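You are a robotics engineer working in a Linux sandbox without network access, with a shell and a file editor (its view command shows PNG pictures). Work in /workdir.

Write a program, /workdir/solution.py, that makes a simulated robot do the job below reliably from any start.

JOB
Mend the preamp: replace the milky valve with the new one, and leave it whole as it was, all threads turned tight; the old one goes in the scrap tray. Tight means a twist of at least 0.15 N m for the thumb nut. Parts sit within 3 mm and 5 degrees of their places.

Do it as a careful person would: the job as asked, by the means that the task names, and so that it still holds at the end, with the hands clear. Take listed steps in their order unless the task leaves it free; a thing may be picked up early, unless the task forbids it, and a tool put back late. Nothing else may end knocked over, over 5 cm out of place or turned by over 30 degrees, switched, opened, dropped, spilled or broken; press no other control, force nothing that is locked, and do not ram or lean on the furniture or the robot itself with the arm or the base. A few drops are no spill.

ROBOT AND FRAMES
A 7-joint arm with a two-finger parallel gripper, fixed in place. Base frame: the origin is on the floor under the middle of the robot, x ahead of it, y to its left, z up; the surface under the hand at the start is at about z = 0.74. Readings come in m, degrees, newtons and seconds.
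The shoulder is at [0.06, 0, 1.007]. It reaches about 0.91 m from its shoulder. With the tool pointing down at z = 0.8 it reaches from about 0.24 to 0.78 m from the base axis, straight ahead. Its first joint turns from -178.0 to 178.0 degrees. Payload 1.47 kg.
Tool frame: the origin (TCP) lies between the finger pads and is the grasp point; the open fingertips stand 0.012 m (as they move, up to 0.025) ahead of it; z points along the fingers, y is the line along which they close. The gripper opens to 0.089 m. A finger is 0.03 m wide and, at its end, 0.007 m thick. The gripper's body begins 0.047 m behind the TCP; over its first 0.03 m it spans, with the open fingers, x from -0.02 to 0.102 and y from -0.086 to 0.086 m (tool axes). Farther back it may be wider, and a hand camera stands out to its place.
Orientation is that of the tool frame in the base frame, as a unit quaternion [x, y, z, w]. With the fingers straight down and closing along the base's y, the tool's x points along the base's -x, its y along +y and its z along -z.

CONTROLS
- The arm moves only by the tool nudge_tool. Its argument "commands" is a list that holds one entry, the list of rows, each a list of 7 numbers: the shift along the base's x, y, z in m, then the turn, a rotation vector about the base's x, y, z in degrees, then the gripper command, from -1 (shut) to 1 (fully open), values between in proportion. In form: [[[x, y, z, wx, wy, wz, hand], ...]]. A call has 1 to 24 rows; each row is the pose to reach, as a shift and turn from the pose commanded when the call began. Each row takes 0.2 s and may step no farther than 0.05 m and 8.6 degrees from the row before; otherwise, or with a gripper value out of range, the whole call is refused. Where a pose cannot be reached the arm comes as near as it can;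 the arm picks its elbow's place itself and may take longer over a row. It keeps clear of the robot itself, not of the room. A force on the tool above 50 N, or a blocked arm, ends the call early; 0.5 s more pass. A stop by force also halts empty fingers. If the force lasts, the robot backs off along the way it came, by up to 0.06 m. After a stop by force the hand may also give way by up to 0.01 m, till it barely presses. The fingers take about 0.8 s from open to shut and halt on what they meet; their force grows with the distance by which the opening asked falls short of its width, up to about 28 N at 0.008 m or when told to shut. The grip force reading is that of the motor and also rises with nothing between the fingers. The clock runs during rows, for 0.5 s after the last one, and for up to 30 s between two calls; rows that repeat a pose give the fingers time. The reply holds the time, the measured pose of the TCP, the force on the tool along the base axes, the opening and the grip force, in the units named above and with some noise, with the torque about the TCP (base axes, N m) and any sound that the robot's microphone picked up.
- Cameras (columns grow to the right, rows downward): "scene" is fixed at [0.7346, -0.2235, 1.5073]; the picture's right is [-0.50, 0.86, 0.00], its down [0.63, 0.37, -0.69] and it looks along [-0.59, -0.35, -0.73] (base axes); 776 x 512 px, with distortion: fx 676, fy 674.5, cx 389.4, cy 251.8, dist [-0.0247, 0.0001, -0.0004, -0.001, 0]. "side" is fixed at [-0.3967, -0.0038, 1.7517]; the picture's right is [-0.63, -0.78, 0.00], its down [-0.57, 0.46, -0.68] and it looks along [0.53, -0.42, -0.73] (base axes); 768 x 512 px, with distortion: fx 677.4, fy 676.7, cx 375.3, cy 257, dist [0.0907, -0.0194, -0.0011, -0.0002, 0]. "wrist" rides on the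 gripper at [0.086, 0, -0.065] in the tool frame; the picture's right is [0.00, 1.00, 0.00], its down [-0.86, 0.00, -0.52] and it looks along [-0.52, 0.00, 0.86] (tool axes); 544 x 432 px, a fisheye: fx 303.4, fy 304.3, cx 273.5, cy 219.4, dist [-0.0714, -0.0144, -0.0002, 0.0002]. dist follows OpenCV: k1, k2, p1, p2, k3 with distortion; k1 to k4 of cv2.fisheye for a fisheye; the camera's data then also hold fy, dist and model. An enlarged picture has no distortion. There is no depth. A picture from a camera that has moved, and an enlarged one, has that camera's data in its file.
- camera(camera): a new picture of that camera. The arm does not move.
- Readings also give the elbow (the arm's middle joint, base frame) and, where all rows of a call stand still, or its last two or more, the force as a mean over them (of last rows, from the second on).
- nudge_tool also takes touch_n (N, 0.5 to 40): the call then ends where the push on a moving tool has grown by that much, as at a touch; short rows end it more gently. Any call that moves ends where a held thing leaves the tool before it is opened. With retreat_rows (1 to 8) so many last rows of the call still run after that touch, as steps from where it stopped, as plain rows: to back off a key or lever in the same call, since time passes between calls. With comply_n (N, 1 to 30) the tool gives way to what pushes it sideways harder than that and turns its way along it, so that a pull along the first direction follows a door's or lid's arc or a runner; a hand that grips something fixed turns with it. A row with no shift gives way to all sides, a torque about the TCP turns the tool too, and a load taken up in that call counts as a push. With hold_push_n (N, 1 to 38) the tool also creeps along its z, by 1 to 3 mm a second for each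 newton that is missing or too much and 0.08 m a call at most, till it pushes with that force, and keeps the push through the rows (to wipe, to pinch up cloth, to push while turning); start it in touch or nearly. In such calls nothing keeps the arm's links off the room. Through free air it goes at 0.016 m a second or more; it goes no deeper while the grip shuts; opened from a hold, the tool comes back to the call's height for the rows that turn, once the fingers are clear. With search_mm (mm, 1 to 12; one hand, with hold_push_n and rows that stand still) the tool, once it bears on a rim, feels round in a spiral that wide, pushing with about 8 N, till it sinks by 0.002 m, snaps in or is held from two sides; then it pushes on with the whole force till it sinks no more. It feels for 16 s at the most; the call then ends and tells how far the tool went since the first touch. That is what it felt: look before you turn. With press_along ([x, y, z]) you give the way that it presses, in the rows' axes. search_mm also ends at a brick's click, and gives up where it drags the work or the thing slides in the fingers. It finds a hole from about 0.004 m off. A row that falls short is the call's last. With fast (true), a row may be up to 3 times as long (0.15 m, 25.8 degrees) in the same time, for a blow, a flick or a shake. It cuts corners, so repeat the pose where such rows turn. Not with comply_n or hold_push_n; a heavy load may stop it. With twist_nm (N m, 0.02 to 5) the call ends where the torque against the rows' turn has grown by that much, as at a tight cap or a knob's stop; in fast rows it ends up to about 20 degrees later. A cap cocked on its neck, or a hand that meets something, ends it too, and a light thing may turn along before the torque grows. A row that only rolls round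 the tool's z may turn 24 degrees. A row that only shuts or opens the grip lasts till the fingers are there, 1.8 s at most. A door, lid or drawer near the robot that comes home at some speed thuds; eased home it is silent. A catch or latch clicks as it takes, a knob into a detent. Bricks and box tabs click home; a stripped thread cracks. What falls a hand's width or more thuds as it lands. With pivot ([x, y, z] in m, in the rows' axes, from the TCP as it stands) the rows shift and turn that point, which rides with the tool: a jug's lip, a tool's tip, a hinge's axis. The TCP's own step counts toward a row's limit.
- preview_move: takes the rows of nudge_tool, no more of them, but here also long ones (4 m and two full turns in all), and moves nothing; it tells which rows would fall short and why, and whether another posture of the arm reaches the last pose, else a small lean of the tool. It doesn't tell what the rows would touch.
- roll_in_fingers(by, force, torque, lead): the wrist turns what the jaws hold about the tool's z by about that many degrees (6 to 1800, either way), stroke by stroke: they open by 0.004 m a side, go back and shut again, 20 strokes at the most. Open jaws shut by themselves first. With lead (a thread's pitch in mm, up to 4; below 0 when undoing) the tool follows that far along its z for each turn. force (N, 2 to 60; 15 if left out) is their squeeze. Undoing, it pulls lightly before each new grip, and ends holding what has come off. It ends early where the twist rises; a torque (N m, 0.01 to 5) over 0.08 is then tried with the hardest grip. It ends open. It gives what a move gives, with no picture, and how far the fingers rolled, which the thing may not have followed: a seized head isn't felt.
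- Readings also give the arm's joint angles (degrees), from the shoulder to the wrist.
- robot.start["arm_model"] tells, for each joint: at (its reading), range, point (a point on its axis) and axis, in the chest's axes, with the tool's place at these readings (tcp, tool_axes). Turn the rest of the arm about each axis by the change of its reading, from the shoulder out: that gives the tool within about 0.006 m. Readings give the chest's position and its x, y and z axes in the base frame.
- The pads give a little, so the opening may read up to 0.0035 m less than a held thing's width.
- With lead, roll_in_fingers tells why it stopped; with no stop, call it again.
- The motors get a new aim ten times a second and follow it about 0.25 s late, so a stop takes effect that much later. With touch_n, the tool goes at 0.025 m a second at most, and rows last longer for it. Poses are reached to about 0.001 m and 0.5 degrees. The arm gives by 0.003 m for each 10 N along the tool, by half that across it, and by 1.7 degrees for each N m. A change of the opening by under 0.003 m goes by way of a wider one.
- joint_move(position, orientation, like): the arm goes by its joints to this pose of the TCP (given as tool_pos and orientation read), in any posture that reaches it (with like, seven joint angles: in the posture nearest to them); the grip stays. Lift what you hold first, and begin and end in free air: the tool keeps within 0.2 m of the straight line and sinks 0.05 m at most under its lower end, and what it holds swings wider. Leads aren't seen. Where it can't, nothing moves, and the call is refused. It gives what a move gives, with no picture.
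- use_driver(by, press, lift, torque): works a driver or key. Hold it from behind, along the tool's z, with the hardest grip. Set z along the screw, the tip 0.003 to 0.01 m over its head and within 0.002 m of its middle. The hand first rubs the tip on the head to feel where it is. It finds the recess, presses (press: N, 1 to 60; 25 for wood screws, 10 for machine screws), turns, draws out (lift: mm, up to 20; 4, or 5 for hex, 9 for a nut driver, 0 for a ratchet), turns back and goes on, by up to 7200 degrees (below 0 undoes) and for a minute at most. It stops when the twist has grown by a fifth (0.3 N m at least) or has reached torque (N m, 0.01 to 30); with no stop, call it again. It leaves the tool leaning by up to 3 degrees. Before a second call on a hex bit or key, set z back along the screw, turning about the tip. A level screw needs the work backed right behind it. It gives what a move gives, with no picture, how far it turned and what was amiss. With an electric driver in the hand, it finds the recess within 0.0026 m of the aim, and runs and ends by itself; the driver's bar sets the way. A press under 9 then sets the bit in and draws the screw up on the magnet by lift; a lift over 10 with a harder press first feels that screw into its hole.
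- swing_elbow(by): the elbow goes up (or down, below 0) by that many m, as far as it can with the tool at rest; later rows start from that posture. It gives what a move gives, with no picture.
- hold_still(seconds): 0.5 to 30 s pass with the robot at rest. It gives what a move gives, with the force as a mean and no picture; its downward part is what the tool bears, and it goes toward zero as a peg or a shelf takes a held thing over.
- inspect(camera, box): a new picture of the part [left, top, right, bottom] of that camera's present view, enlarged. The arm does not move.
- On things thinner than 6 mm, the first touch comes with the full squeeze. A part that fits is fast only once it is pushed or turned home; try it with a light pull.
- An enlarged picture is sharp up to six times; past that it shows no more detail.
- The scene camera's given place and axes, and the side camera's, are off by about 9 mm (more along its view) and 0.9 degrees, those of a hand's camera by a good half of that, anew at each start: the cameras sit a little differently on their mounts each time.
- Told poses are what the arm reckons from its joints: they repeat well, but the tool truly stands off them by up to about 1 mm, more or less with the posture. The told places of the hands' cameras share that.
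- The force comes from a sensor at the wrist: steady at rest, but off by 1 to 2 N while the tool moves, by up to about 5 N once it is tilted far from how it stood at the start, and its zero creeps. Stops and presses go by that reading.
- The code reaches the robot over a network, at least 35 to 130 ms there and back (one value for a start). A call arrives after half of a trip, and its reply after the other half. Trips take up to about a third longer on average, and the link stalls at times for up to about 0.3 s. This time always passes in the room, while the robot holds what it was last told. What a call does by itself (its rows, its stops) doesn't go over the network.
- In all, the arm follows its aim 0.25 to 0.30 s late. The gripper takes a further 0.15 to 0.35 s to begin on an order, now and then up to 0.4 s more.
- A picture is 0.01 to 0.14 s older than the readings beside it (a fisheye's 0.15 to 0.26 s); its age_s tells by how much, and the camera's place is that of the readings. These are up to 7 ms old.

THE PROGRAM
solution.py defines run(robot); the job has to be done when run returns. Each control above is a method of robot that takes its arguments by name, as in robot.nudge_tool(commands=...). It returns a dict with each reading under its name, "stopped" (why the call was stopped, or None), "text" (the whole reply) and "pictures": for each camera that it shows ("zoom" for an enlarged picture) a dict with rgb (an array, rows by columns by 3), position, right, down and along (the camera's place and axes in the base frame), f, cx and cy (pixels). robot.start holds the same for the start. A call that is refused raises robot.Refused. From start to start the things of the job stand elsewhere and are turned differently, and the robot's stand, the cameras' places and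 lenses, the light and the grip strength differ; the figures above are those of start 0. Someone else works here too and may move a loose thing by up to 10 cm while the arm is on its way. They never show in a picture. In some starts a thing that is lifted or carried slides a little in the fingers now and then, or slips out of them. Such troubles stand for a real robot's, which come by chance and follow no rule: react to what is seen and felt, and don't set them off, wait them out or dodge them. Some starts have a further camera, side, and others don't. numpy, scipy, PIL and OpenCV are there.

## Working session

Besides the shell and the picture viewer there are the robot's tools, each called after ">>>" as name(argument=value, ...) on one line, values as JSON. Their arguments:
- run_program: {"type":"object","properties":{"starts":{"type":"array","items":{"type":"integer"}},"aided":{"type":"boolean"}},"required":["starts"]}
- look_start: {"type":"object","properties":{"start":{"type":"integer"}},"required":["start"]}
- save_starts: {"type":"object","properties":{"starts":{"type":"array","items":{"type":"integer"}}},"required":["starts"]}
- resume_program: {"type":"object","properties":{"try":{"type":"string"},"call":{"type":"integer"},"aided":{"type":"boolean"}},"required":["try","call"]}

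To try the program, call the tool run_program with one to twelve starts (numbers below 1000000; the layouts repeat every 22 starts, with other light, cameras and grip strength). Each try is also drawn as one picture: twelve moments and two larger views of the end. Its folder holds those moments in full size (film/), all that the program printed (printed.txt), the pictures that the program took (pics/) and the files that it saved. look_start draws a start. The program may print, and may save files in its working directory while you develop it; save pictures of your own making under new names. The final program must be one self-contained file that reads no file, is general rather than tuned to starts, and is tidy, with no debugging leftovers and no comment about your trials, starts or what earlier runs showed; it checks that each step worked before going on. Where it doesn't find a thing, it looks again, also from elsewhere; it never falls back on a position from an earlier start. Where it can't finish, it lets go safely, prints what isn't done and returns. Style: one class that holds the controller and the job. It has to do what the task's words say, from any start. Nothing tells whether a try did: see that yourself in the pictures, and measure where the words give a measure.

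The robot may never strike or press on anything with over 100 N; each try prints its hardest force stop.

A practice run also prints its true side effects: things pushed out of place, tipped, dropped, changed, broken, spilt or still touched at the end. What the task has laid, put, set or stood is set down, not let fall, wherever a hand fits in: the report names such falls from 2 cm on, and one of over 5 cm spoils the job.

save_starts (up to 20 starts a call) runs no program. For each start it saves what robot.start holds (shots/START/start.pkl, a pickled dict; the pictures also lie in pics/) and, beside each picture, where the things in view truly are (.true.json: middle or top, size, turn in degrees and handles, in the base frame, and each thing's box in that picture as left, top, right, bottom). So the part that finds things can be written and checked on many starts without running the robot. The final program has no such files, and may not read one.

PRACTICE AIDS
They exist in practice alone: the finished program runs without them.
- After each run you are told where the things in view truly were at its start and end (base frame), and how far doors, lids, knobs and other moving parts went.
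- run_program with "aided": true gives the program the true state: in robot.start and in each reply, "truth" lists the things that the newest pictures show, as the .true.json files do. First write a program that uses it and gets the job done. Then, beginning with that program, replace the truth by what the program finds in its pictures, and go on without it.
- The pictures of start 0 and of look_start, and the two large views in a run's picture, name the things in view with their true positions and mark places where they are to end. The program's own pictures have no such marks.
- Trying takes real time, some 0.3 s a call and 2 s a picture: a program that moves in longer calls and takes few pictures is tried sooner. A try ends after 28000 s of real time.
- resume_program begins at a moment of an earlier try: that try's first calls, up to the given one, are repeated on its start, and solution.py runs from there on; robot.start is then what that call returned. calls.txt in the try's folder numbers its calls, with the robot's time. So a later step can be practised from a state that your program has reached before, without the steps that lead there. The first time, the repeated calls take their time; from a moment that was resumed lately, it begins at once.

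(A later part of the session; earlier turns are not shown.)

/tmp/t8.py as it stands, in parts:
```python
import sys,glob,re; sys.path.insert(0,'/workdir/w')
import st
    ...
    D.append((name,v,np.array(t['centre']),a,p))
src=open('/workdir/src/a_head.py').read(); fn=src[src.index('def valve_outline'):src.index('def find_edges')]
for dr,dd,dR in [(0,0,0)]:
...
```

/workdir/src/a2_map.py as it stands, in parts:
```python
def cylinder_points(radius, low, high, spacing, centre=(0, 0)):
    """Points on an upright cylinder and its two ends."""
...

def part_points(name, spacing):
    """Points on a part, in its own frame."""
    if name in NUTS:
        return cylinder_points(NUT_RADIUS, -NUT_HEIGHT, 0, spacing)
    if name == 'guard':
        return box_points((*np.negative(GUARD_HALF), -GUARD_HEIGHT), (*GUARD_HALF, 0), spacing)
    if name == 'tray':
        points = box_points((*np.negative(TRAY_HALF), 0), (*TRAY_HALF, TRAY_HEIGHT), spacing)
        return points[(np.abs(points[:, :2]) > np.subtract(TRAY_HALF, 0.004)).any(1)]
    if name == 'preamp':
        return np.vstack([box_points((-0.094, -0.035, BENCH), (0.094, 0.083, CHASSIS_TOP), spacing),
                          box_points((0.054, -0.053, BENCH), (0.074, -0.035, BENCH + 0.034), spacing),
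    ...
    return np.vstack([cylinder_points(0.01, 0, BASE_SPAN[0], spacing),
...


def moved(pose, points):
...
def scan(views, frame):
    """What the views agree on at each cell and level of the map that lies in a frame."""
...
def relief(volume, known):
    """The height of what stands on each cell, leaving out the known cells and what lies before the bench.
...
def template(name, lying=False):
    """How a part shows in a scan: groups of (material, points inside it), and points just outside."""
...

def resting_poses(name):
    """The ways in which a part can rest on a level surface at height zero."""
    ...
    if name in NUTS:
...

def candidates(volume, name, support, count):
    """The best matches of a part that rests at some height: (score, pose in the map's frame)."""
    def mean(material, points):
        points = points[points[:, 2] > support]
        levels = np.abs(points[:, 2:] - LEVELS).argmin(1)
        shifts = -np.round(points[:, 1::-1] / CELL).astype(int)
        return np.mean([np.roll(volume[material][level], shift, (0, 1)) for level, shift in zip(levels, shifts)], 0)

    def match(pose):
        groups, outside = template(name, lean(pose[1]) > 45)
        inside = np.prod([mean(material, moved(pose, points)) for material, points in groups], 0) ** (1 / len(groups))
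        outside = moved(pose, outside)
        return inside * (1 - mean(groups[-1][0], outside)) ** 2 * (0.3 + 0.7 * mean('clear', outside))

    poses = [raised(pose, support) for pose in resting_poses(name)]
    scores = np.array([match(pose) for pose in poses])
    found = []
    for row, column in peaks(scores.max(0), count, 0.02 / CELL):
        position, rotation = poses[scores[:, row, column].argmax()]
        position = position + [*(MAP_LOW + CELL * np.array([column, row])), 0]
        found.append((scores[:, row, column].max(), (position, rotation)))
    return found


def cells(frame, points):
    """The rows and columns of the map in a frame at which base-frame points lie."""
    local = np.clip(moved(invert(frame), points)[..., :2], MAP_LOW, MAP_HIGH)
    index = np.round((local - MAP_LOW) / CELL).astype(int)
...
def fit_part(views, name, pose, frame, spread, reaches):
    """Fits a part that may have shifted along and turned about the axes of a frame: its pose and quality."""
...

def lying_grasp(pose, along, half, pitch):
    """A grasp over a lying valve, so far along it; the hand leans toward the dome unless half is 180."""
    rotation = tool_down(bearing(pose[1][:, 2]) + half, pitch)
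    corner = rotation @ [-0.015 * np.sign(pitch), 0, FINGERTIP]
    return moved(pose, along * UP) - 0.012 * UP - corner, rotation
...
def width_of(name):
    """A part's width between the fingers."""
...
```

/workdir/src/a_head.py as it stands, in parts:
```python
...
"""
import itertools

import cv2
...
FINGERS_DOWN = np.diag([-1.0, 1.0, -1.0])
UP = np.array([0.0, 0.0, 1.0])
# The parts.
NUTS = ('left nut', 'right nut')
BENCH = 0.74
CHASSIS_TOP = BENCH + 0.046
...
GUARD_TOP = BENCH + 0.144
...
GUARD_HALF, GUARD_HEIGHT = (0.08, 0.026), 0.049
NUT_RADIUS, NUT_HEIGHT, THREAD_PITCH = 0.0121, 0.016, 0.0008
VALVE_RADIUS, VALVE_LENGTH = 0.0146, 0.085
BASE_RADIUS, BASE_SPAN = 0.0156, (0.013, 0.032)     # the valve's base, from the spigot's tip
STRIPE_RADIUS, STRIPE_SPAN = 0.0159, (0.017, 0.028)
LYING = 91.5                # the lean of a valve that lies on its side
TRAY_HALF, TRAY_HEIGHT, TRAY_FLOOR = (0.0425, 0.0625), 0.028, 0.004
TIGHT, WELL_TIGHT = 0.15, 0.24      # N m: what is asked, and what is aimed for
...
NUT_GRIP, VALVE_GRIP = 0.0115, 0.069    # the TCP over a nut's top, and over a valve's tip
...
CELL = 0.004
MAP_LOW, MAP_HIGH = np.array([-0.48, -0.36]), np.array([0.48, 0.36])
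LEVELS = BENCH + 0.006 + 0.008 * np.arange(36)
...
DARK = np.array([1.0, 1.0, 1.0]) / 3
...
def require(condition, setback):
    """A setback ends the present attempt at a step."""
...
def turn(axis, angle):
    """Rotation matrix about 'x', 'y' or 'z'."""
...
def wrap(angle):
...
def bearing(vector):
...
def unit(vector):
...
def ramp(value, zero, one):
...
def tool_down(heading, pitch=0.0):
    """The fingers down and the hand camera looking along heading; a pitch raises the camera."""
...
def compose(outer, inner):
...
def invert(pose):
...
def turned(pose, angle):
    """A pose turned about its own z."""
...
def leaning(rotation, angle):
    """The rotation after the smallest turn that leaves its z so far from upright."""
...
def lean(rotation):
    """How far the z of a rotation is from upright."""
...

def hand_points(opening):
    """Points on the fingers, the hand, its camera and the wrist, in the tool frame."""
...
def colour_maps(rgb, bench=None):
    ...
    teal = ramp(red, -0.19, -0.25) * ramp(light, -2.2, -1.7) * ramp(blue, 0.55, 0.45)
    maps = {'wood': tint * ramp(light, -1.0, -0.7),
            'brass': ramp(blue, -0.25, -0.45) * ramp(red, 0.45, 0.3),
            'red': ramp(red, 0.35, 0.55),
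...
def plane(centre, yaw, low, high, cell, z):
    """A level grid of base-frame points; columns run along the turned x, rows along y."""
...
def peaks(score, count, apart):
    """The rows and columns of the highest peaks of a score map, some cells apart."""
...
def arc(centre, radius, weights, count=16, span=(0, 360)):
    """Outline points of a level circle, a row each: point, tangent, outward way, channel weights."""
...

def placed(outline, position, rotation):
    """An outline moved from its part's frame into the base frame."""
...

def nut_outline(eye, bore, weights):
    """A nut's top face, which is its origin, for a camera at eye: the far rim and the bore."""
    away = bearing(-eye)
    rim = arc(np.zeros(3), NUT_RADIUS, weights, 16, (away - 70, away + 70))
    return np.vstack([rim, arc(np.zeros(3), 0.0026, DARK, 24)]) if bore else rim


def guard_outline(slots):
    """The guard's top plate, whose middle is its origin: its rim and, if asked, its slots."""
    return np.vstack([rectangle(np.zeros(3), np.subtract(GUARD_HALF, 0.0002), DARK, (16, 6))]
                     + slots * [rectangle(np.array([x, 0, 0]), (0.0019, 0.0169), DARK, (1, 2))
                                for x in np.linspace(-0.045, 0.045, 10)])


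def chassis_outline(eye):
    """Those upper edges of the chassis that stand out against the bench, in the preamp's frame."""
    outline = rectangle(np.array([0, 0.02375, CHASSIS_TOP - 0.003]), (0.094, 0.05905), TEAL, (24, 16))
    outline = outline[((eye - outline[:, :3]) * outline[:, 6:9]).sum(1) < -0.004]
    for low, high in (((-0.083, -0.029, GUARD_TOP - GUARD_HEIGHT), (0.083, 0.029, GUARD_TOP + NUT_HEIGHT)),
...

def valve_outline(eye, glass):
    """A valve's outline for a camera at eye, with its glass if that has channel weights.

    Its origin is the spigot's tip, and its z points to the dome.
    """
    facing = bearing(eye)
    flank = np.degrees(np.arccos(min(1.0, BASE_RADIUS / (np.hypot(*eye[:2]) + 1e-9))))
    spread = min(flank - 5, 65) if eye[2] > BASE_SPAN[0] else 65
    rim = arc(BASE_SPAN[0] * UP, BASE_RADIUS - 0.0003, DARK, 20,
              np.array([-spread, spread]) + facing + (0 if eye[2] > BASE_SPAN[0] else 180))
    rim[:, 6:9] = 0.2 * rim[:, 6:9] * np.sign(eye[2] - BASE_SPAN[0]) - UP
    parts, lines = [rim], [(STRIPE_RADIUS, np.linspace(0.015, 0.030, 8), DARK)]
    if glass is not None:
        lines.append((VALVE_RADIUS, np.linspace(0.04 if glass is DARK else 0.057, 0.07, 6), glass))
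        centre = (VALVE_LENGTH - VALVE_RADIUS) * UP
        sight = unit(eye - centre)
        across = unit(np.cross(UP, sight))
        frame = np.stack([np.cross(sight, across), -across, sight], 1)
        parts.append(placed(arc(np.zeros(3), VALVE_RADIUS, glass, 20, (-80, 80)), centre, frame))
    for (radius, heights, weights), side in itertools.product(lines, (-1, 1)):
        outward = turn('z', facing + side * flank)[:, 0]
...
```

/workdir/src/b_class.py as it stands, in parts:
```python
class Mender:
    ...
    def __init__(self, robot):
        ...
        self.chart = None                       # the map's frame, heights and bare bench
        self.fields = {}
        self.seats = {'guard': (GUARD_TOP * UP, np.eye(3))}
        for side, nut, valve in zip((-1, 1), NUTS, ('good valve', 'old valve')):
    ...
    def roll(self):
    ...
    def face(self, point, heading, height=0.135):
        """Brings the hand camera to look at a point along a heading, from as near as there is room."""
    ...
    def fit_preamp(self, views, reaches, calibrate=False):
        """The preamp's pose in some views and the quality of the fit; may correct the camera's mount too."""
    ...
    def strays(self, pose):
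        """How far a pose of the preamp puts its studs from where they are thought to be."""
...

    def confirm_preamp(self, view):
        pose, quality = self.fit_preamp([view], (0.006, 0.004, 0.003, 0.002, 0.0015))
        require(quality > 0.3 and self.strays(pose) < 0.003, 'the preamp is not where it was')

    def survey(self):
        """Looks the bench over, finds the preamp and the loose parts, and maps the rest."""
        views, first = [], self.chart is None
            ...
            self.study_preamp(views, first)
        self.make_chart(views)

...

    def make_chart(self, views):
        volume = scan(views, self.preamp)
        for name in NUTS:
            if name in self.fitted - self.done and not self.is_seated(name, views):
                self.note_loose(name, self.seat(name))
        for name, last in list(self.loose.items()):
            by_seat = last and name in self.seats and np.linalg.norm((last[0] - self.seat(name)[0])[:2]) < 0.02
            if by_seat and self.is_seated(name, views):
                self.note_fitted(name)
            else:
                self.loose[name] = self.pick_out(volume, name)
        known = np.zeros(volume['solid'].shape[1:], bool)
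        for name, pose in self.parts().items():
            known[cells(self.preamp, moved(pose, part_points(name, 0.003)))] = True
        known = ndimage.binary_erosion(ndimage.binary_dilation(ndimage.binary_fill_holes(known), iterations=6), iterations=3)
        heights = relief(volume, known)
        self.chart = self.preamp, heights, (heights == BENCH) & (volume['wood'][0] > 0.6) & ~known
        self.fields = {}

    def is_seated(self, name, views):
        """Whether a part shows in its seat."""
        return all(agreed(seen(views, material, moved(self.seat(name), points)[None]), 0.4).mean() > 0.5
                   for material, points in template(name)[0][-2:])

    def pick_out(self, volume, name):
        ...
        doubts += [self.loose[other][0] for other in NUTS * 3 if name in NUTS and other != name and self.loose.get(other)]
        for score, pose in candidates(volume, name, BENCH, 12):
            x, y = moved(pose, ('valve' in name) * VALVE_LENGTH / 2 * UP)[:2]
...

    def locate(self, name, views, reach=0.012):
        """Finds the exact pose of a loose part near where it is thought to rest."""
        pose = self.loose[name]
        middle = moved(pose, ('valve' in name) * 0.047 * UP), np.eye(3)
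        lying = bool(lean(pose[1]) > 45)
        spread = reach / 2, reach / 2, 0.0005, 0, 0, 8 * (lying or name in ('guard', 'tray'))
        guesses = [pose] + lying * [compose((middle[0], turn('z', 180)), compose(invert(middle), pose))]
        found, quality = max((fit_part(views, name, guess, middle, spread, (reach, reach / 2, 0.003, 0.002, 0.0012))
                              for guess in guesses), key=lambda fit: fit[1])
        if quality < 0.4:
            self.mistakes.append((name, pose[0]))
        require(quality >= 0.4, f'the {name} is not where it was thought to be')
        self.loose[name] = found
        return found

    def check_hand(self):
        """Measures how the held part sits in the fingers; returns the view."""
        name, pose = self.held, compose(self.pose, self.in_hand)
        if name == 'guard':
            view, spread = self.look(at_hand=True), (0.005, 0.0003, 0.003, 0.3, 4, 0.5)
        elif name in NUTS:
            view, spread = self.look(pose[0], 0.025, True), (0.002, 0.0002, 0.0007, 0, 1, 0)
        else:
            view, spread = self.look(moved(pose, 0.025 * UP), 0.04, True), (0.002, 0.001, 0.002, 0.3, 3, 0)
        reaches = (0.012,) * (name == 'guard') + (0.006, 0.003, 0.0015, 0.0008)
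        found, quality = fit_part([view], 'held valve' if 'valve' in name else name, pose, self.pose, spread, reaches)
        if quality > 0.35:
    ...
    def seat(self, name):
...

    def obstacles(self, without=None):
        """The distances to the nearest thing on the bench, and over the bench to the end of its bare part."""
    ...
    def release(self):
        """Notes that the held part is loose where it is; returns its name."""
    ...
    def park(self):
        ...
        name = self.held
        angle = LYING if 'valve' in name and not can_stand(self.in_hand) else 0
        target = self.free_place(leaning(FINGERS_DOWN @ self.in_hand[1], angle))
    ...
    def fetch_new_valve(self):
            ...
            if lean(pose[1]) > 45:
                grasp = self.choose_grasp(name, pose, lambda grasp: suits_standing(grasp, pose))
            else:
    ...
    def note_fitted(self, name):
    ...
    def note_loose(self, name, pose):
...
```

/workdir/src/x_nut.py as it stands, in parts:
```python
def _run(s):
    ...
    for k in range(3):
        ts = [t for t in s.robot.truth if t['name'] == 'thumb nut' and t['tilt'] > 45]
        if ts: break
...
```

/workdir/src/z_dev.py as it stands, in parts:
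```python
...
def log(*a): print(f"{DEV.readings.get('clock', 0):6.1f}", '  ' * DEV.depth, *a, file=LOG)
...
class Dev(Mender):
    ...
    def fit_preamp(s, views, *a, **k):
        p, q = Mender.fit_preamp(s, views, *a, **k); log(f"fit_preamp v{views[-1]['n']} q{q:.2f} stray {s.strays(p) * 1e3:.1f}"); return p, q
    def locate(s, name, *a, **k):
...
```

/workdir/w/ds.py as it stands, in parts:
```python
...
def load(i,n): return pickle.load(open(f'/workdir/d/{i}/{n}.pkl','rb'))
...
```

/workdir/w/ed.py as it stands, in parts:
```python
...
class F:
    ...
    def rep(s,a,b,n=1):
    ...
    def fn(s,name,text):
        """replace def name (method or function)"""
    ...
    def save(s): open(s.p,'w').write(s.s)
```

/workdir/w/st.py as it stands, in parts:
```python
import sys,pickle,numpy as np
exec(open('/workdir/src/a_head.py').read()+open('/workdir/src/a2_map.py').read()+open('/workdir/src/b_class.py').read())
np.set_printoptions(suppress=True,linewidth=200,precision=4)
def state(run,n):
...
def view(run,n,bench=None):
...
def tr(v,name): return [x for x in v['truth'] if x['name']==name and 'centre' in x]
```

View /tmp/a.png

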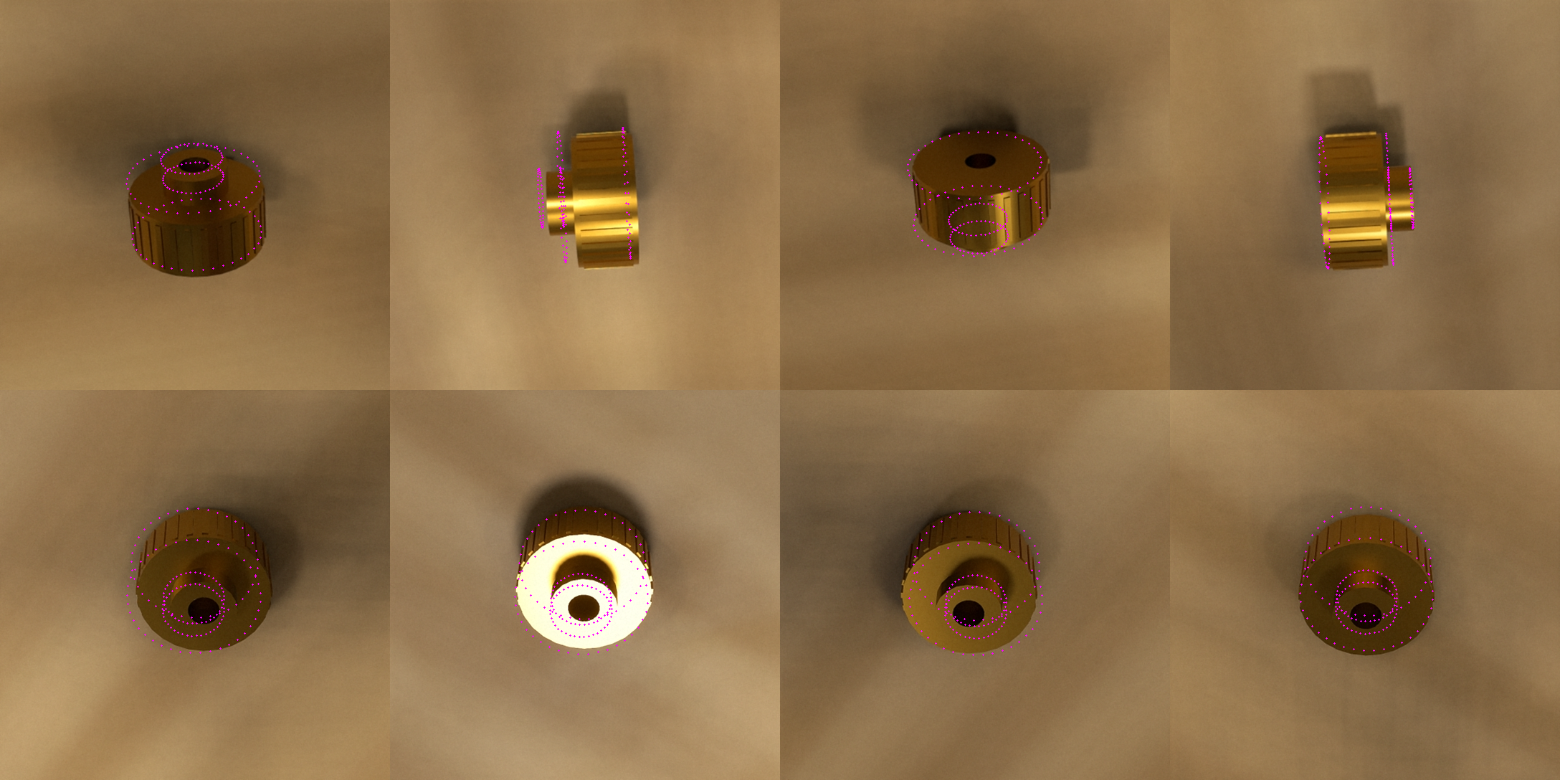

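```bash
cd /workdir && nproc && free -g | head -2 && cat > /tmp/e.py <<'E'
import sys; sys.path.insert(0,'/workdir/w')
from ed import F
f=F('a_head.py')
f.rep("import itertools\n","import functools\nimport itertools\n")
f.rep("NUT_RADIUS, NUT_HEIGHT, THREAD_PITCH = 0.0121, 0.016, 0.0008\n","NUT_RADIUS, NUT_HEIGHT, THREAD_PITCH = 0.0121, 0.016, 0.0008\nHEAD_HEIGHT, COLLAR_RADIUS = 0.011, 0.0055\n")
f.rep("""    maps = {'wood': tint * ramp(light, -1.0, -0.7),
            'brass': ramp(blue, -0.25, -0.45) * ramp(red, 0.45, 0.3),""","""    glare = ramp(light, 0.05, 0.2) * ramp(blue, 0.2, 0.1) * ramp(red, 0.0, -0.06) * (1 - tint)
    maps = {'wood': tint * ramp(light, -1.0, -0.7),
            'brass': np.maximum(ramp(blue, -0.25, -0.45) * ramp(red, 0.45, 0.3), glare),""")
f.fn('nut_outline','''
def nut_outline(eye, bore, weights):
    """A nut's outline for a camera at eye, with its bore if asked. Its origin is the middle of its top face."""
    away, above, steep = bearing(-eye), eye[2] > -HEAD_HEIGHT / 2, abs(unit(eye)[2])
    near, far = (0, -HEAD_HEIGHT) if above else (-HEAD_HEIGHT, 0)
    parts = [arc(near * UP, NUT_RADIUS, weights, 16, (away - 70, away + 70))]
    if steep < 0.68:
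        parts.append(arc(far * UP, NUT_RADIUS, weights, 16, (away + 110, away + 250)))
        for rim, way in zip(parts, (near - far, far - near)):
            rim[:, 8] = np.sign(way)
        parts = [rim[(rim[:, 2] == 0) | (np.abs(np.cross(rim[:, :3], unit(eye * [1, 1, 0]))[:, 2]) > 0.007)] for rim in parts]
        parts += [flanks(eye, NUT_RADIUS, np.linspace(-0.002, -0.009, 5), weights)]
        if not above or steep < 0.2:
            parts += [flanks(eye, COLLAR_RADIUS, np.linspace(-0.013, -0.015, 3), weights)] * (steep < 0.2)
    if bore and steep > 0.4:
        parts.append(arc((0 if above else -NUT_HEIGHT) * UP, 0.0026, DARK, 24))
    return np.vstack(parts)
''')
f.rep('''def placed(outline''','''def flanks(eye, radius, heights, weights):
    """Outline points at some heights on the two sides of an upright cylinder, for a camera at eye."""
    aside = np.degrees(np.arccos(min(1.0, radius / (np.hypot(*eye[:2]) + 1e-9))))
    ways = [turn('z', bearing(eye) + side * aside)[:, 0] for side in (-1, 1)]
    return np.array([[*(radius * way + height * UP), *UP, *way, *weights] for way in ways for height in heights])


def placed(outline''')
f.fn('valve_outline','''
def valve_outline(eye, glass):
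    """A valve's outline for a camera at eye, with its glass if that has channel weights.

    Its origin is the spigot's tip, and its z points to the dome.
    """
    above = eye[2] > BASE_SPAN[0]
    middle = bearing(eye if above else -eye)
    rim = arc(BASE_SPAN[0] * UP, BASE_RADIUS - 0.0003, DARK, 20, (middle - 65, middle + 65))
    rim[:, 6:9] = (0.2 if above else -0.2) * rim[:, 6:9] - UP
    parts = [rim, flanks(eye, STRIPE_RADIUS, np.linspace(0.015, 0.03, 8), DARK)]
    if glass is not None:
        centre = (VALVE_LENGTH - VALVE_RADIUS) * UP
        sight = unit(eye - centre)
        across = unit(np.cross(UP, sight))
        frame = np.stack([np.cross(sight, across), -across, sight], 1)
        parts += [placed(arc(np.zeros(3), VALVE_RADIUS, glass, 20, (-80, 80)), centre, frame),
                  flanks(eye, VALVE_RADIUS, np.linspace(0.04 if glass is DARK else 0.057, 0.07, 6), glass)]
    return np.vstack(parts)
''')
f.save()
E
python /tmp/e.py; python /tmp/t8.py 2>&1 | tail -3; sed -i "s/^    exec(fn.*/    pass/; s/^src=open.*//" /tmp/t8.py; python /tmp/t8.py
```

```text
2
               total        used        free      shared  buff/cache   available
Mem:               3           0           3           0           0           3
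0 0 0 new valve n50 toward,z,q,lean [-0.09  0.21  0.9   0.  ] sd [0.68 0.35 0.06 0.  ] held valve n19 toward,z,q,lean [-0.06  0.11  0.95 -0.42] sd [0.88 0.55 0.05 0.5 ]
0 0 0 new valve n50 toward,z,q,lean [-0.09  0.21  0.9   0.  ] sd [0.68 0.35 0.06 0.  ] held valve n19 toward,z,q,lean [-0.06  0.11  0.95 -0.42] sd [0.88 0.55 0.05 0.5 ]
```

```bash
cd /workdir && cat > /tmp/e.py <<'E'
import sys; sys.path.insert(0,'/workdir/w')
from ed import F
f=F('a_head.py')
f.fn('nut_outline','''
def nut_outline(eye, bore, weights):
    """A nut's outline for a camera at eye, with its bore if asked. Its origin is the middle of its top face."""
    def rim(radius, height, facing, half=70):
        middle = bearing(-eye * steep * facing)
        points = arc(height * UP, radius, weights, 16, (middle - half, middle + half))
        points[:, 8] = facing
        return points

    steep = unit(eye + HEAD_HEIGHT / 2 * UP)[2]
    top, bottom = rim(NUT_RADIUS, 0, 1), rim(NUT_RADIUS, -HEAD_HEIGHT, -1)
    parts = [top if steep > 0 else bottom]
    if abs(steep) < 0.68:
        parts = [top, bottom[:4], bottom[-4:], flanks(eye, NUT_RADIUS, np.linspace(-0.002, -0.009, 5), weights)]
    if abs(steep) < 0.45:
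        parts.append(rim(COLLAR_RADIUS, -NUT_HEIGHT, -1, 45))
    elif bore:
        parts.append(arc((steep < 0) * -NUT_HEIGHT * UP, 0.0026, DARK, 24))
    return np.vstack(parts)
''')
f.rep("""    middle = bearing(eye if above else -eye)
    rim = arc(BASE_SPAN[0] * UP, BASE_RADIUS - 0.0003, DARK, 20, (middle - 65, middle + 65))
""","""    middle, half = (bearing(eye), min(aside(eye, BASE_RADIUS) - 5, 65)) if above else (bearing(-eye), 65)
    rim = arc(BASE_SPAN[0] * UP, BASE_RADIUS - 0.0003, DARK, 20, (middle - half, middle + half))
""")
f.fn('flanks','''
def aside(eye, radius):
    """How far round an upright cylinder a camera at eye sees to either side."""
    return np.degrees(np.arccos(min(1.0, radius / (np.hypot(*eye[:2]) + 1e-9))))


def flanks(eye, radius, heights, weights):
    """Outline points at some heights on the two sides of an upright cylinder, for a camera at eye."""
    ways = [turn('z', bearing(eye) + side * aside(eye, radius))[:, 0] for side in (-1, 1)]
    return np.array([[*(radius * way + height * UP), *UP, *way, *weights] for way in ways for height in heights])
''')
f.save()
f=F('a2_map.py')
f.rep('''def part_points(name, spacing):
    """Points on a part, in its own frame."""
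    if name in NUTS:
        return cylinder_points(NUT_RADIUS, -NUT_HEIGHT, 0, spacing)
''','''@functools.lru_cache(maxsize=None)
def part_points(name, spacing):
    """Points on a part, in its own frame."""
    if name in NUTS:
        return np.vstack([cylinder_points(NUT_RADIUS, -HEAD_HEIGHT, 0, spacing),
                          cylinder_points(COLLAR_RADIUS, -NUT_HEIGHT, -HEAD_HEIGHT, spacing)])
''')
f.fn('resting_pose','''
def middle_of(name, pose=(0 * UP, np.eye(3))):
    """The middle of a part that is in some pose."""
    heights = part_points(name, 0.02)[:, 2]
    return moved(pose, (heights.min() + heights.max()) / 2 * UP)


def resting_pose(name, rotation, point):
    """The pose in which a part of that rotation rests with its middle over a point of a level surface."""
    lowest = (part_points(name, 0.004) @ rotation[2]).min()
    return point - [*(rotation @ middle_of(name))[:2], lowest], rotation
''')
f.save()
E
python /tmp/e.py; cat > /tmp/n1.py <<'E'
import sys,glob,time; sys.path.insert(0,'/workdir/w')
from st import *
name='left nut'
def classify(V,c):
    R=[np.eye(3),turn('y',180)]+[turn('z',a)@turn('y',90) for a in range(0,360,30)]
    out=[]
    for r in R:
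        g=resting_pose(name,r,np.array([c[0],c[1],BENCH])); lying=45<lean(r)<135
        p,q=fit_part(V,name,g,(middle_of(name,g),np.eye(3)),(.006,.006,.0005,0,0,12*lying),(.012,.006,.003,.002,.0012))
        out.append((q,p))
    return out
rng=np.random.default_rng(0)
def rep(tag,V,t):
    t0=time.time(); o=classify(V,np.array(t['centre'])+rng.uniform(-.004,.004,3)); k=2+np.argmax([x[0] for x in o[2:]]); p=o[k][1]
    b=max(o,key=lambda x:x[0])[1]
    opp=max([x[0] for x in o[2:] if x[1][1][:,2]@p[1][:,2]<0])
    print(tag,'tilt',t['tilt'],f'up {o[0][0]:.2f} inv {o[1][0]:.2f} lie {o[k][0]:.2f} (opp {opp:.2f}) yaw {wrap(bearing(p[1][:,2])+90-t["yaw"]):.0f} err',((middle_of(name,b)-t['centre'])*1e3).round(1),f'{time.time()-t0:.1f}s')
for run,ns in (('024_start52',range(25,29)),('025_start54',range(27,31))):
    V=[view(run,n) for n in ns]; t=[t for t in tr(V[0],'thumb nut') if t['tilt']>45][0]
    for k in range(4): rep(f'{run} {k}',V[k:k+1],t)
    rep(run+' two',V[:2],t)
for f in sorted(glob.glob('runs/02[23]_start*/f*_*nut.pkl'))[::9]:
    nm,vs,pose,a,p,q=pickle.load(open(f,'rb'))
    if pose[0][2]>.77: continue
    v=view(f.split('/')[1],vs[-1]); ts=[t for t in tr(v,'thumb nut') if np.linalg.norm(t['centre']-pose[0])<.02]
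    if ts: rep(f[5:22]+f' q{q:.2f}',[v],ts[0])
E
python /tmp/n1.py
```

```text
024_start52 0 tilt 90 up 0.44 inv 0.49 lie 1.00 (opp 0.67) yaw -0 err [1.3 0.2 0.2] 0.2s
024_start52 1 tilt 90 up 0.62 inv 0.55 lie 1.00 (opp 0.62) yaw 2 err [ 1.3 -1.3  0.2] 0.2s
024_start52 2 tilt 90 up 0.60 inv 0.64 lie 1.00 (opp 0.72) yaw -0 err [ 0.5 -1.2  0.1] 0.2s
024_start52 3 tilt 90 up 0.55 inv 0.52 lie 1.00 (opp 0.66) yaw 0 err [-0.2 -0.4  0.2] 0.2s
024_start52 two tilt 90 up 0.46 inv 0.59 lie 0.95 (opp 0.56) yaw -1 err [1.  0.1 0.6] 0.5s
025_start54 0 tilt 180 up 0.51 inv 1.00 lie 0.80 (opp 0.77) yaw 96 err [ 1.8 -0.4  0.1] 0.2s
025_start54 1 tilt 180 up 0.45 inv 1.00 lie 0.79 (opp 0.73) yaw -165 err [ 0.6 -0.6  0.1] 0.3s
025_start54 2 tilt 180 up 0.51 inv 1.00 lie 0.79 (opp 0.76) yaw 2 err [ 1.3 -0.1  0.1] 0.3s
025_start54 3 tilt 180 up 0.59 inv 1.00 lie 0.79 (opp 0.75) yaw -176 err [ 1.6 -0.5  0.1] 0.3s
025_start54 two tilt 180 up 0.36 inv 0.85 lie 0.62 (opp 0.60) yaw -6 err [ 1.6 -0.2  0.4] 0.5s
022_start23/f055_ q1.00 tilt 0 up 1.00 inv 0.60 lie 0.75 (opp 0.66) yaw 11 err [ 0.4  0.8 -0.1] 0.2s
022_start26/f045_ q1.00 tilt 0 up 1.00 inv 0.43 lie 0.72 (opp 0.71) yaw -35 err [0.1 0.2 0. ] 0.2s
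022_start32/f076_ q1.00 tilt 0 up 1.00 inv 0.40 lie 0.75 (opp 0.70) yaw -73 err [-0.9 -0.7 -0. ] 0.2s
022_start40/f053_ q0.90 tilt 0 up 0.93 inv 0.55 lie 0.78 (opp 0.76) yaw -86 err [ 1.1 -0.6  0. ] 0.2s
023_start46/f078_ q0.95 tilt 0 up 0.93 inv 0.51 lie 0.71 (opp 0.61) yaw 124 err [0.  0.3 0. ] 0.2s
```

```bash
cd /workdir && cat > /tmp/e.py <<'E'
import sys; sys.path.insert(0,'/workdir/w')
from ed import F
f=F('a_head.py')
f.rep("def hand_points(opening):","@functools.lru_cache(maxsize=8)\ndef hand_points(opening):")
f.save()
f=F('a2_map.py')
f.fn('resting_poses','''
def resting_rotations(name, step):
    """The ways in which a part can rest on a level surface, at yaws so far apart."""
    yaws = [turn('z', yaw) for yaw in range(0, 360, step)]
    if name in ('guard', 'tray'):
        return yaws[:len(yaws) // 2]
    lying = [yaw @ turn('y', 90 if name in NUTS else LYING) for yaw in yaws]
    return [np.eye(3)] + lying + [turn('y', 180)] * (name in NUTS)
''')
f.fn('candidates','''
def candidates(volume, name, support, count):
    """The best matches of a part that rests at some height: (score, pose in the map's frame)."""
    def mean(material, points):
        points = points[points[:, 2] > support]
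        levels = np.abs(points[:, 2:] - LEVELS).argmin(1)
        shifts = -np.round(points[:, 1::-1] / CELL).astype(int)
        return np.mean([np.roll(volume[material][level], shift, (0, 1)) for level, shift in zip(levels, shifts)], 0)

    def match(pose):
        groups, outside = template(name, lean(pose[1]) > 10)
        inside = np.prod([mean(material, moved(pose, points)) for material, points in groups], 0) ** (1 / len(groups))
        outside = moved(pose, outside)
        return inside * (1 - mean(groups[-1][0], outside)) ** 2 * (0.4 + 0.6 * mean('clear', outside))

    rotations = [np.eye(3)] if name in NUTS else resting_rotations(name, 10)
    propped = [turn('z', yaw) @ turn('y', angle) for yaw in range(0, 360, 15) for angle in PROPPED if 'valve' in name]
    poses = [resting_pose(name, rotation, support * UP) for rotation in rotations + propped]
    scores = np.array([match(pose) for pose in poses])
    scores[len(rotations):] *= 0.75
    found = []
    for row, column in peaks(scores.max(0), count, 0.02 / CELL):
        position, rotation = poses[scores[:, row, column].argmax()]
        position = position + [*(MAP_LOW + CELL * np.array([column, row])), 0]
        found.append((scores[:, row, column].max(), (position, rotation)))
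    return found
''')
f.rep('''def lying_grasp(pose, along, half, pitch):
    """A grasp over a lying valve, so far along it; the hand leans toward the dome unless half is 180."""
    rotation = tool_down(bearing(pose[1][:, 2]) + half, pitch)
''','''def lying_grasp(pose, along, half, pitch, side=0):
    """A grasp over a lying part, so far along it; the hand leans toward its top unless half is 180."""
    rotation = Rotation.from_rotvec(side * pose[1][:, 2], degrees=True).as_matrix()
    rotation = rotation @ tool_down(bearing(pose[1][:, 2]) + half, pitch)
''')
f.fn('grasps','''
def nut_grasps(pose):
    """Grasps of a nut's head, with it in the middle of the pads or near their corners."""
    head, lying = moved(pose, -HEAD_HEIGHT / 2 * UP), 45 < lean(pose[1]) < 135
    headings = bearing(pose[1][:, 2]) + np.array([0, 180]) if lying else range(0, 360, 10)
    depth = NUT_GRIP + HEAD_HEIGHT / 2
    for heading, pitch in itertools.product(headings, (0, -20, 20, 50, 60)):
        rotation = tool_down(heading, pitch)
        for x, z in itertools.product((0, -0.007, 0.007, -0.012), (depth, depth + 0.0025, depth + 0.0047)):
            yield abs(x) / 0.01 + (z - depth) / 0.005, (head - rotation @ [x, 0, z], rotation)


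def grasps(name, pose):
    """The tool poses in which a resting part can be gripped, each after a cost for a poorer hold."""
    if name in NUTS:
        return list(nut_grasps(pose))
    if name == 'guard':
        return [(abs(x) / 0.03 + z / 0.01, compose(pose, (np.array([x, 0, z]), tool_down(half))))
                for x in (0, -0.02, 0.02, -0.04, 0.04) for z in (0.004, 0.012) for half in (0, 180)]
    if lean(pose[1]) < 10:
        return [(0, (moved(pose, VALVE_GRIP * UP), tool_down(bearing(pose[1][:, 0]) + heading, pitch)))
                for heading in range(0, 360, 4) for pitch in (0, -10, 10, -20, 20, -30, 30)]
    return [(abs(along - 0.05) / 0.04 + abs(side) / 30, lying_grasp(pose, along, half, pitch, side))
            for along in (0.052, 0.044, 0.06, 0.036, 0.068, 0.028, 0.02) for half in (0, 180)
            for pitch in range(-20, 61, 10) for side in (0, -15, 15)]
''')
f.fn('can_stand','''
def least_lean(name, in_hand):
    """The least lean at which a held part can be set down so that it settles, with the hand off the bench."""
    leans, spare = ((0, 10, 20, 90, 100, 110, 180), -0.002) if name in NUTS else ((0, LYING), 0.01)
    rotation, hand = FINGERS_DOWN @ in_hand[1], moved(invert(in_hand), hand_points(width_of(name) + 0.02))
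    for angle in leans:
        upward = leaning(rotation, angle)[2]
        height = (hand @ upward).min() - (part_points(name, 0.004) @ upward).min()
        if name == 'guard' or abs(lean(rotation) - angle) < 61 and height > spare:
            return angle
    return leans[-1]
''')
f.fn('suits_standing','''
def suits_righting(name, grasp, pose):
    """The merit of a grasp of a fallen part: the nearer to upright it can then be set down, the better."""
    in_hand = compose(invert(grasp), pose)
    angle = least_lean(name, in_hand)
    if angle > lean(pose[1]) - 10:
        return 0
    return (lean(pose[1]) - angle) / 20 - abs(lean(FINGERS_DOWN @ in_hand[1]) - angle) ** 2 / 3000
''')
f.save()
f=F('a_head.py')
f.rep("TRAY_HALF, TRAY_HEIGHT","PROPPED = (25, 48, 70, 112, 135, 155)       # leans at which a fallen valve is looked for\nTRAY_HALF, TRAY_HEIGHT")
f.save()

f=F('b_class.py')
f.rep("        self.fields = {}\n        self.seats","        self.clutter = None                     # the first map's frame and heights\n        self.fields = {}\n        self.seats")
f.fn('confirm_preamp','''
    def confirm_preamp(self, view):
        pose, quality = max((self.fit_preamp([view], (reach, 0.7 * reach, 0.002, 0.002, 0.0015))
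                             for reach in (0.003, 0.006)), key=lambda fit: fit[1])
        require(quality > 0.3 and self.strays(pose) < 0.003, 'the preamp is not where it was')
''')
f.fn('make_chart','''
    def make_chart(self, views):
        volume = scan(views, self.preamp)
        clutter = np.full(volume['solid'].shape[1:], BENCH)
        if self.clutter:
            grid = plane(self.preamp[0], bearing(self.preamp[1][:, 0]), MAP_LOW, MAP_HIGH, CELL, BENCH)
            clutter = self.clutter[1][cells(self.clutter[0], grid)]
        for name in NUTS:
            if name in self.fitted - self.done and not self.is_seated(name, views):
                self.note_loose(name, self.seat(name))
        for name, last in list(self.loose.items()):
            by_seat = last and name in self.seats and np.linalg.norm((last[0] - self.seat(name)[0])[:2]) < 0.02
            if by_seat and self.is_seated(name, views):
                self.note_fitted(name)
            else:
                self.loose[name] = self.pick_out(volume, name, self.with_parts(self.preamp, clutter, name))
        known = ndimage.binary_fill_holes(self.with_parts(self.preamp, 0 * clutter) > 0)
        known = ndimage.binary_erosion(ndimage.binary_dilation(known, iterations=6), iterations=3)
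        heights = relief(volume, known & (clutter < BENCH + 0.05))
        self.chart = self.preamp, heights, (heights == BENCH) & (volume['wood'][0] > 0.6) & ~known
        self.clutter = self.clutter or self.chart[:2]
        self.fields = {}
''')
f.fn('pick_out','''
    def surface_at(self, x, y):
        """The height of what a small part would rest on, at a place in the preamp's frame."""
        if 'guard' in self.fitted and abs(x) < GUARD_HALF[0] and abs(y) < GUARD_HALF[1]:
            return GUARD_TOP
        return CHASSIS_TOP if abs(x) < 0.095 and abs(y - 0.024) < 0.06 else BENCH

    def pick_out(self, volume, name, others):
        """The likeliest pose of a loose part in a scan, given the heights of other things; None if there is none."""
        last, found = self.loose[name], []
        supports = (BENCH, CHASSIS_TOP, GUARD_TOP)[:3 if name in NUTS else 1 + ('valve' in name and last is not None)]
        core = middle_of(name) + 0.5 * (part_points(name, 0.01) - middle_of(name))
        for support in supports:
            for score, local in candidates(volume, name, support, 16):
                if score > 0.25 and self.surface_at(*middle_of(name, local)[:2]) == support:
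                    pose = compose(self.preamp, local)
                    points, middle = moved(pose, core), middle_of(name, pose)
                    taken = np.mean(others[cells(self.preamp, points)] > points[:, 2])
                    doubt = sum(other == name and np.linalg.norm(middle - place) < 0.015 for other, place in self.mistakes)
                    away = middle - middle_of(name, last) if last else middle_of(name, local) / 2
                    found.append((score * (1 - taken) ** 2 * 0.6 ** doubt - np.linalg.norm(away[:2]), pose))
        if not found:
            return None
        pose = max(found, key=lambda entry: entry[0])[1]
        if name == 'guard' and last is not None and pose[1][:, 0] @ last[1][:, 0] < 0:
            return turned(pose, 180)
        return pose
''')
f.fn('locate','''
    def locate(self, name, views, reach=0.012):
        """Finds the exact pose of a loose part near where it is thought to rest, though it may rest otherwise."""
        def fit(guess, tumbled=False):
            lying = 10 < lean(guess[1]) < 170
            spread = (0.004, 10, 10, 10) if tumbled else (0.0005, 0, 0, 10 * (lying or name in ('guard', 'tray')))
            return fit_part(views, name, guess, (middle_of(name, guess), np.eye(3)), (reach / 2, reach / 2, *spread),
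                            (reach, reach / 2, 0.003, 0.002, 0.0012))

        pose, others = self.loose[name], []
        middle = middle_of(name, pose)
        found, quality = fit(pose)
        if name in NUTS and quality < 0.9:
            under = np.array([*middle[:2], moved(pose, part_points(name, 0.004))[:, 2].min()])
            others = [fit(resting_pose(name, rotation, under)) for rotation in resting_rotations(name, 30)]
        if 'valve' in name and quality < 0.85:
            others = [fit(pose, True)] * (len(views) > 1)
            if abs(lean(pose[1]) - 90) < 10:
                others.append(fit(resting_pose(name, turn('z', 180) @ pose[1], middle - BASE_RADIUS * UP)))
        found, quality = max([(found, quality + 0.1), *others], key=lambda entry: entry[1])
        if quality < 0.5:
            self.mistakes.append((name, middle))
        require(quality >= 0.5, f'the {name} is not where it was thought to be')
        self.loose[name] = found
        return found
''')
f.fn('obstacles','''
    def with_parts(self, frame, heights, without=None):
        """A map of heights in a frame, with the known parts added to it."""
        heights = heights.copy()
        for name, pose in self.parts().items():
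            if name != without:
                points = moved(pose, part_points(name, 0.0025))
                np.maximum.at(heights, cells(frame, points), points[:, 2])
        return heights

    def obstacles(self, without=None):
        """The distances to the nearest thing on the bench, and over the bench to the end of its bare part."""
        frame, heights, bare = self.chart
        key = tuple((name, *np.round(moved(pose, 0.03 * np.eye(3)).ravel() / CELL))
                    for name, pose in self.parts().items() if name != without)
        if key not in self.fields:
            heights = self.with_parts(frame, heights, without)
            free = (BENCH + CELL * np.arange(1, 90))[:, None, None] > heights + CELL / 2
            bare = np.pad(bare & (heights == BENCH), 1)
            self.fields = {key: (ndimage.distance_transform_edt(free) * CELL,
                                 ndimage.distance_transform_edt(bare)[1:-1, 1:-1] * CELL)}
        return self.fields[key]
''')
f.save()
E
python /tmp/e.py; cat > /tmp/c1.py <<'E'
# re-run every later survey of the logged runs through make_chart
import sys,glob,re,time; sys.path.insert(0,'/workdir/w')
from st import *
from multiprocessing import Pool
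TN={'old valve':'milky valve','guard':'valve guard','tray':'scrap tray','left nut':'thumb nut','right nut':'thumb nut'}
def job(a):
    run,call,first,n=a
    m=state(run,call); m.clutter=state(run,first).chart[:2]
    try: V=[view(run,k) for k in range(n+1,n+10)]
    except Exception as e: return ''
    if m.held: m.release()
    m.mistakes=[]; t0=time.time(); m.make_chart(V); o=f'{run} c{call} v{n} {time.time()-t0:.0f}s '
    for name,p in m.loose.items():
        if name=='tray': continue
        T=list({tuple(t['centre']):t for v in V for t in tr(v,TN.get(name,name))}.values())
        if p is None: o+=f'| {name} None '; continue
        c=middle_of(name,p)
        if not T: o+=f'| {name} unseen '; continue
        t=min(T,key=lambda t:np.linalg.norm(c-t['centre'])); e=np.linalg.norm(c-t['centre'])*1e3
        odd=abs(t['tilt']-lean(p[1]))>10 and 'nut' not in name or t['centre'][2]>.785
        if e>12 or odd: o+=f"| {name} e{e:.0f} lean {lean(p[1]):.0f}/{t['tilt']} z{c[2]:.3f}/{t['centre'][2]} "
    return o
J=[]
for d in sorted(glob.glob('/workdir/runs/02[023]_start*')+glob.glob('/workdir/runs/018_start1[178]')):
    L=open(d+'/log.txt').read(); run=d.split('/')[-1]
    first=int(re.search(r'== take_off_nut left nut call (\d+)',L).group(1)); seen_=set()
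    for why,call,n in re.findall(r"SETBACK RuntimeError\('([^']*)'.* call (\d+) view (\d+)\n.*== recover",L):
        if ('slipped' in why or why not in seen_) and 'preamp' not in why: J.append((run,int(call),first,int(n)))
        seen_.add(why)
if len(sys.argv)>1: J=[j for j in J if any(a in j[0] for a in sys.argv[1:])]
with Pool(2) as p:
    for o in p.imap(job,J): print(o,flush=True)
E
time OMP_NUM_THREADS=1 OPENBLAS_NUM_THREADS=1 python /tmp/c1.py
```

```text
018_start11 c245 v38 4s | old valve e7 lean 0/0 z0.782/0.786 | new valve e15 lean 92/92 z0.756/0.756 

018_start17 c197 v27 4s | old valve e10 lean 48/73 z0.776/0.768 
018_start18 c197 v27 4s | old valve e5 lean 48/64 z0.776/0.771 
020_start11 c76 v14 3s 
020_start11 c285 v53 3s 
020_start13 c241 v39 3s 
020_start17 c130 v16 3s 
020_start8 c192 v25 4s 
022_start14 c321 v49 3s | old valve e34 lean 92/92 z0.756/0.759 
022_start15 c300 v48 3s 
022_start15 c334 v60 3s 
022_start15 c363 v70 3s 
022_start16 c324 v50 3s 
022_start16 c349 v60 3s 
022_start31 c147 v18 4s 
022_start32 c232 v36 6s 
022_start43 c219 v33 5s | new valve e764 lean 92/92 z0.756/0.016 
022_start43 c250 v44 4s | new valve e943 lean 92/92 z0.756/0.016 
023_start44 c132 v16 3s | right nut e2 lean 0/7 z0.892/0.89 
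023_start44 c171 v26 3s | right nut e311 lean 0/0 z0.748/0.748 
023_start44 c285 v55 3s | right nut e311 lean 0/0 z0.748/0.748 
023_start44 c402 v74 3s | right nut e328 lean 0/0 z0.748/0.892 
023_start45 c155 v18 3s 
023_start45 c238 v39 4s 
023_start46 c80 v14 3s 
023_start46 c199 v31 4s 
023_start46 c308 v61 3s 
023_start46 c367 v78 3s 
023_start47 c131 v16 3s 
023_start47 c200 v31 4s | old valve e39 lean 92/147 z0.802/0.779 
023_start47 c234 v43 4s | old valve e46 lean 92/147 z0.802/0.779 
023_start48 c132 v16 3s 
023_start48 c201 v31 4s | old valve e7 lean 92/94 z0.802/0.8 
023_start48 c235 v43 4s | old valve e9 lean 92/94 z0.802/0.8 
023_start49 c131 v16 3s 
023_start49 c200 v31 4s | old valve e39 lean 92/0 z0.802/0.841 
023_start49 c250 v47 4s | old valve e364 lean 0/0 z0.782/0.841 
023_start49 c408 v105 4s | old valve e440 lean 92/0 z0.756/0.841 
023_start50 c81 v14 3s | new valve e16 lean 92/92 z0.756/0.755 
023_start50 c200 v31 4s | new valve e18 lean 92/92 z0.756/0.755 
023_start50 c233 v43 4s | new valve e18 lean 92/92 z0.756/0.755 
023_start51 c153 v18 3s 
023_start51 c202 v31 4s 
023_start51 c233 v43 4s 
023_start52 c80 v14 3s 
023_start53 c126 v16 3s 
023_start53 c203 v28 3s | guard e744 lean 0/180 z0.764/0.024 
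023_start53 c251 v41 4s | guard e848 lean 0/180 z0.764/0.024 | old valve e5 lean 92/92 z0.802/0.8 
023_start53 c283 v53 4s | guard e848 lean 0/180 z0.764/0.024 | old valve e4 lean 92/92 z0.802/0.8 
023_start54 c128 v16 3s 
023_start54 c198 v31 4s 
023_start54 c236 v45 4s 
023_start54 c329 v82 4s | new valve e34 lean 92/92 z0.756/0.756 | old valve e36 lean 92/92 z0.756/0.756 
023_start55 c80 v14 3s 
023_start55 c149 v24 3s 
023_start55 c187 v34 3s 
023_start55 c271 v55 4s | new valve e12 lean 92/92 z0.756/0.756 
023_start55 c301 v66 4s | new valve e12 lean 92/92 z0.756/0.756 
023_start55 c445 v100 3s 
real	1m50.474s
user	3m26.426s
sys	0m5.124s
```

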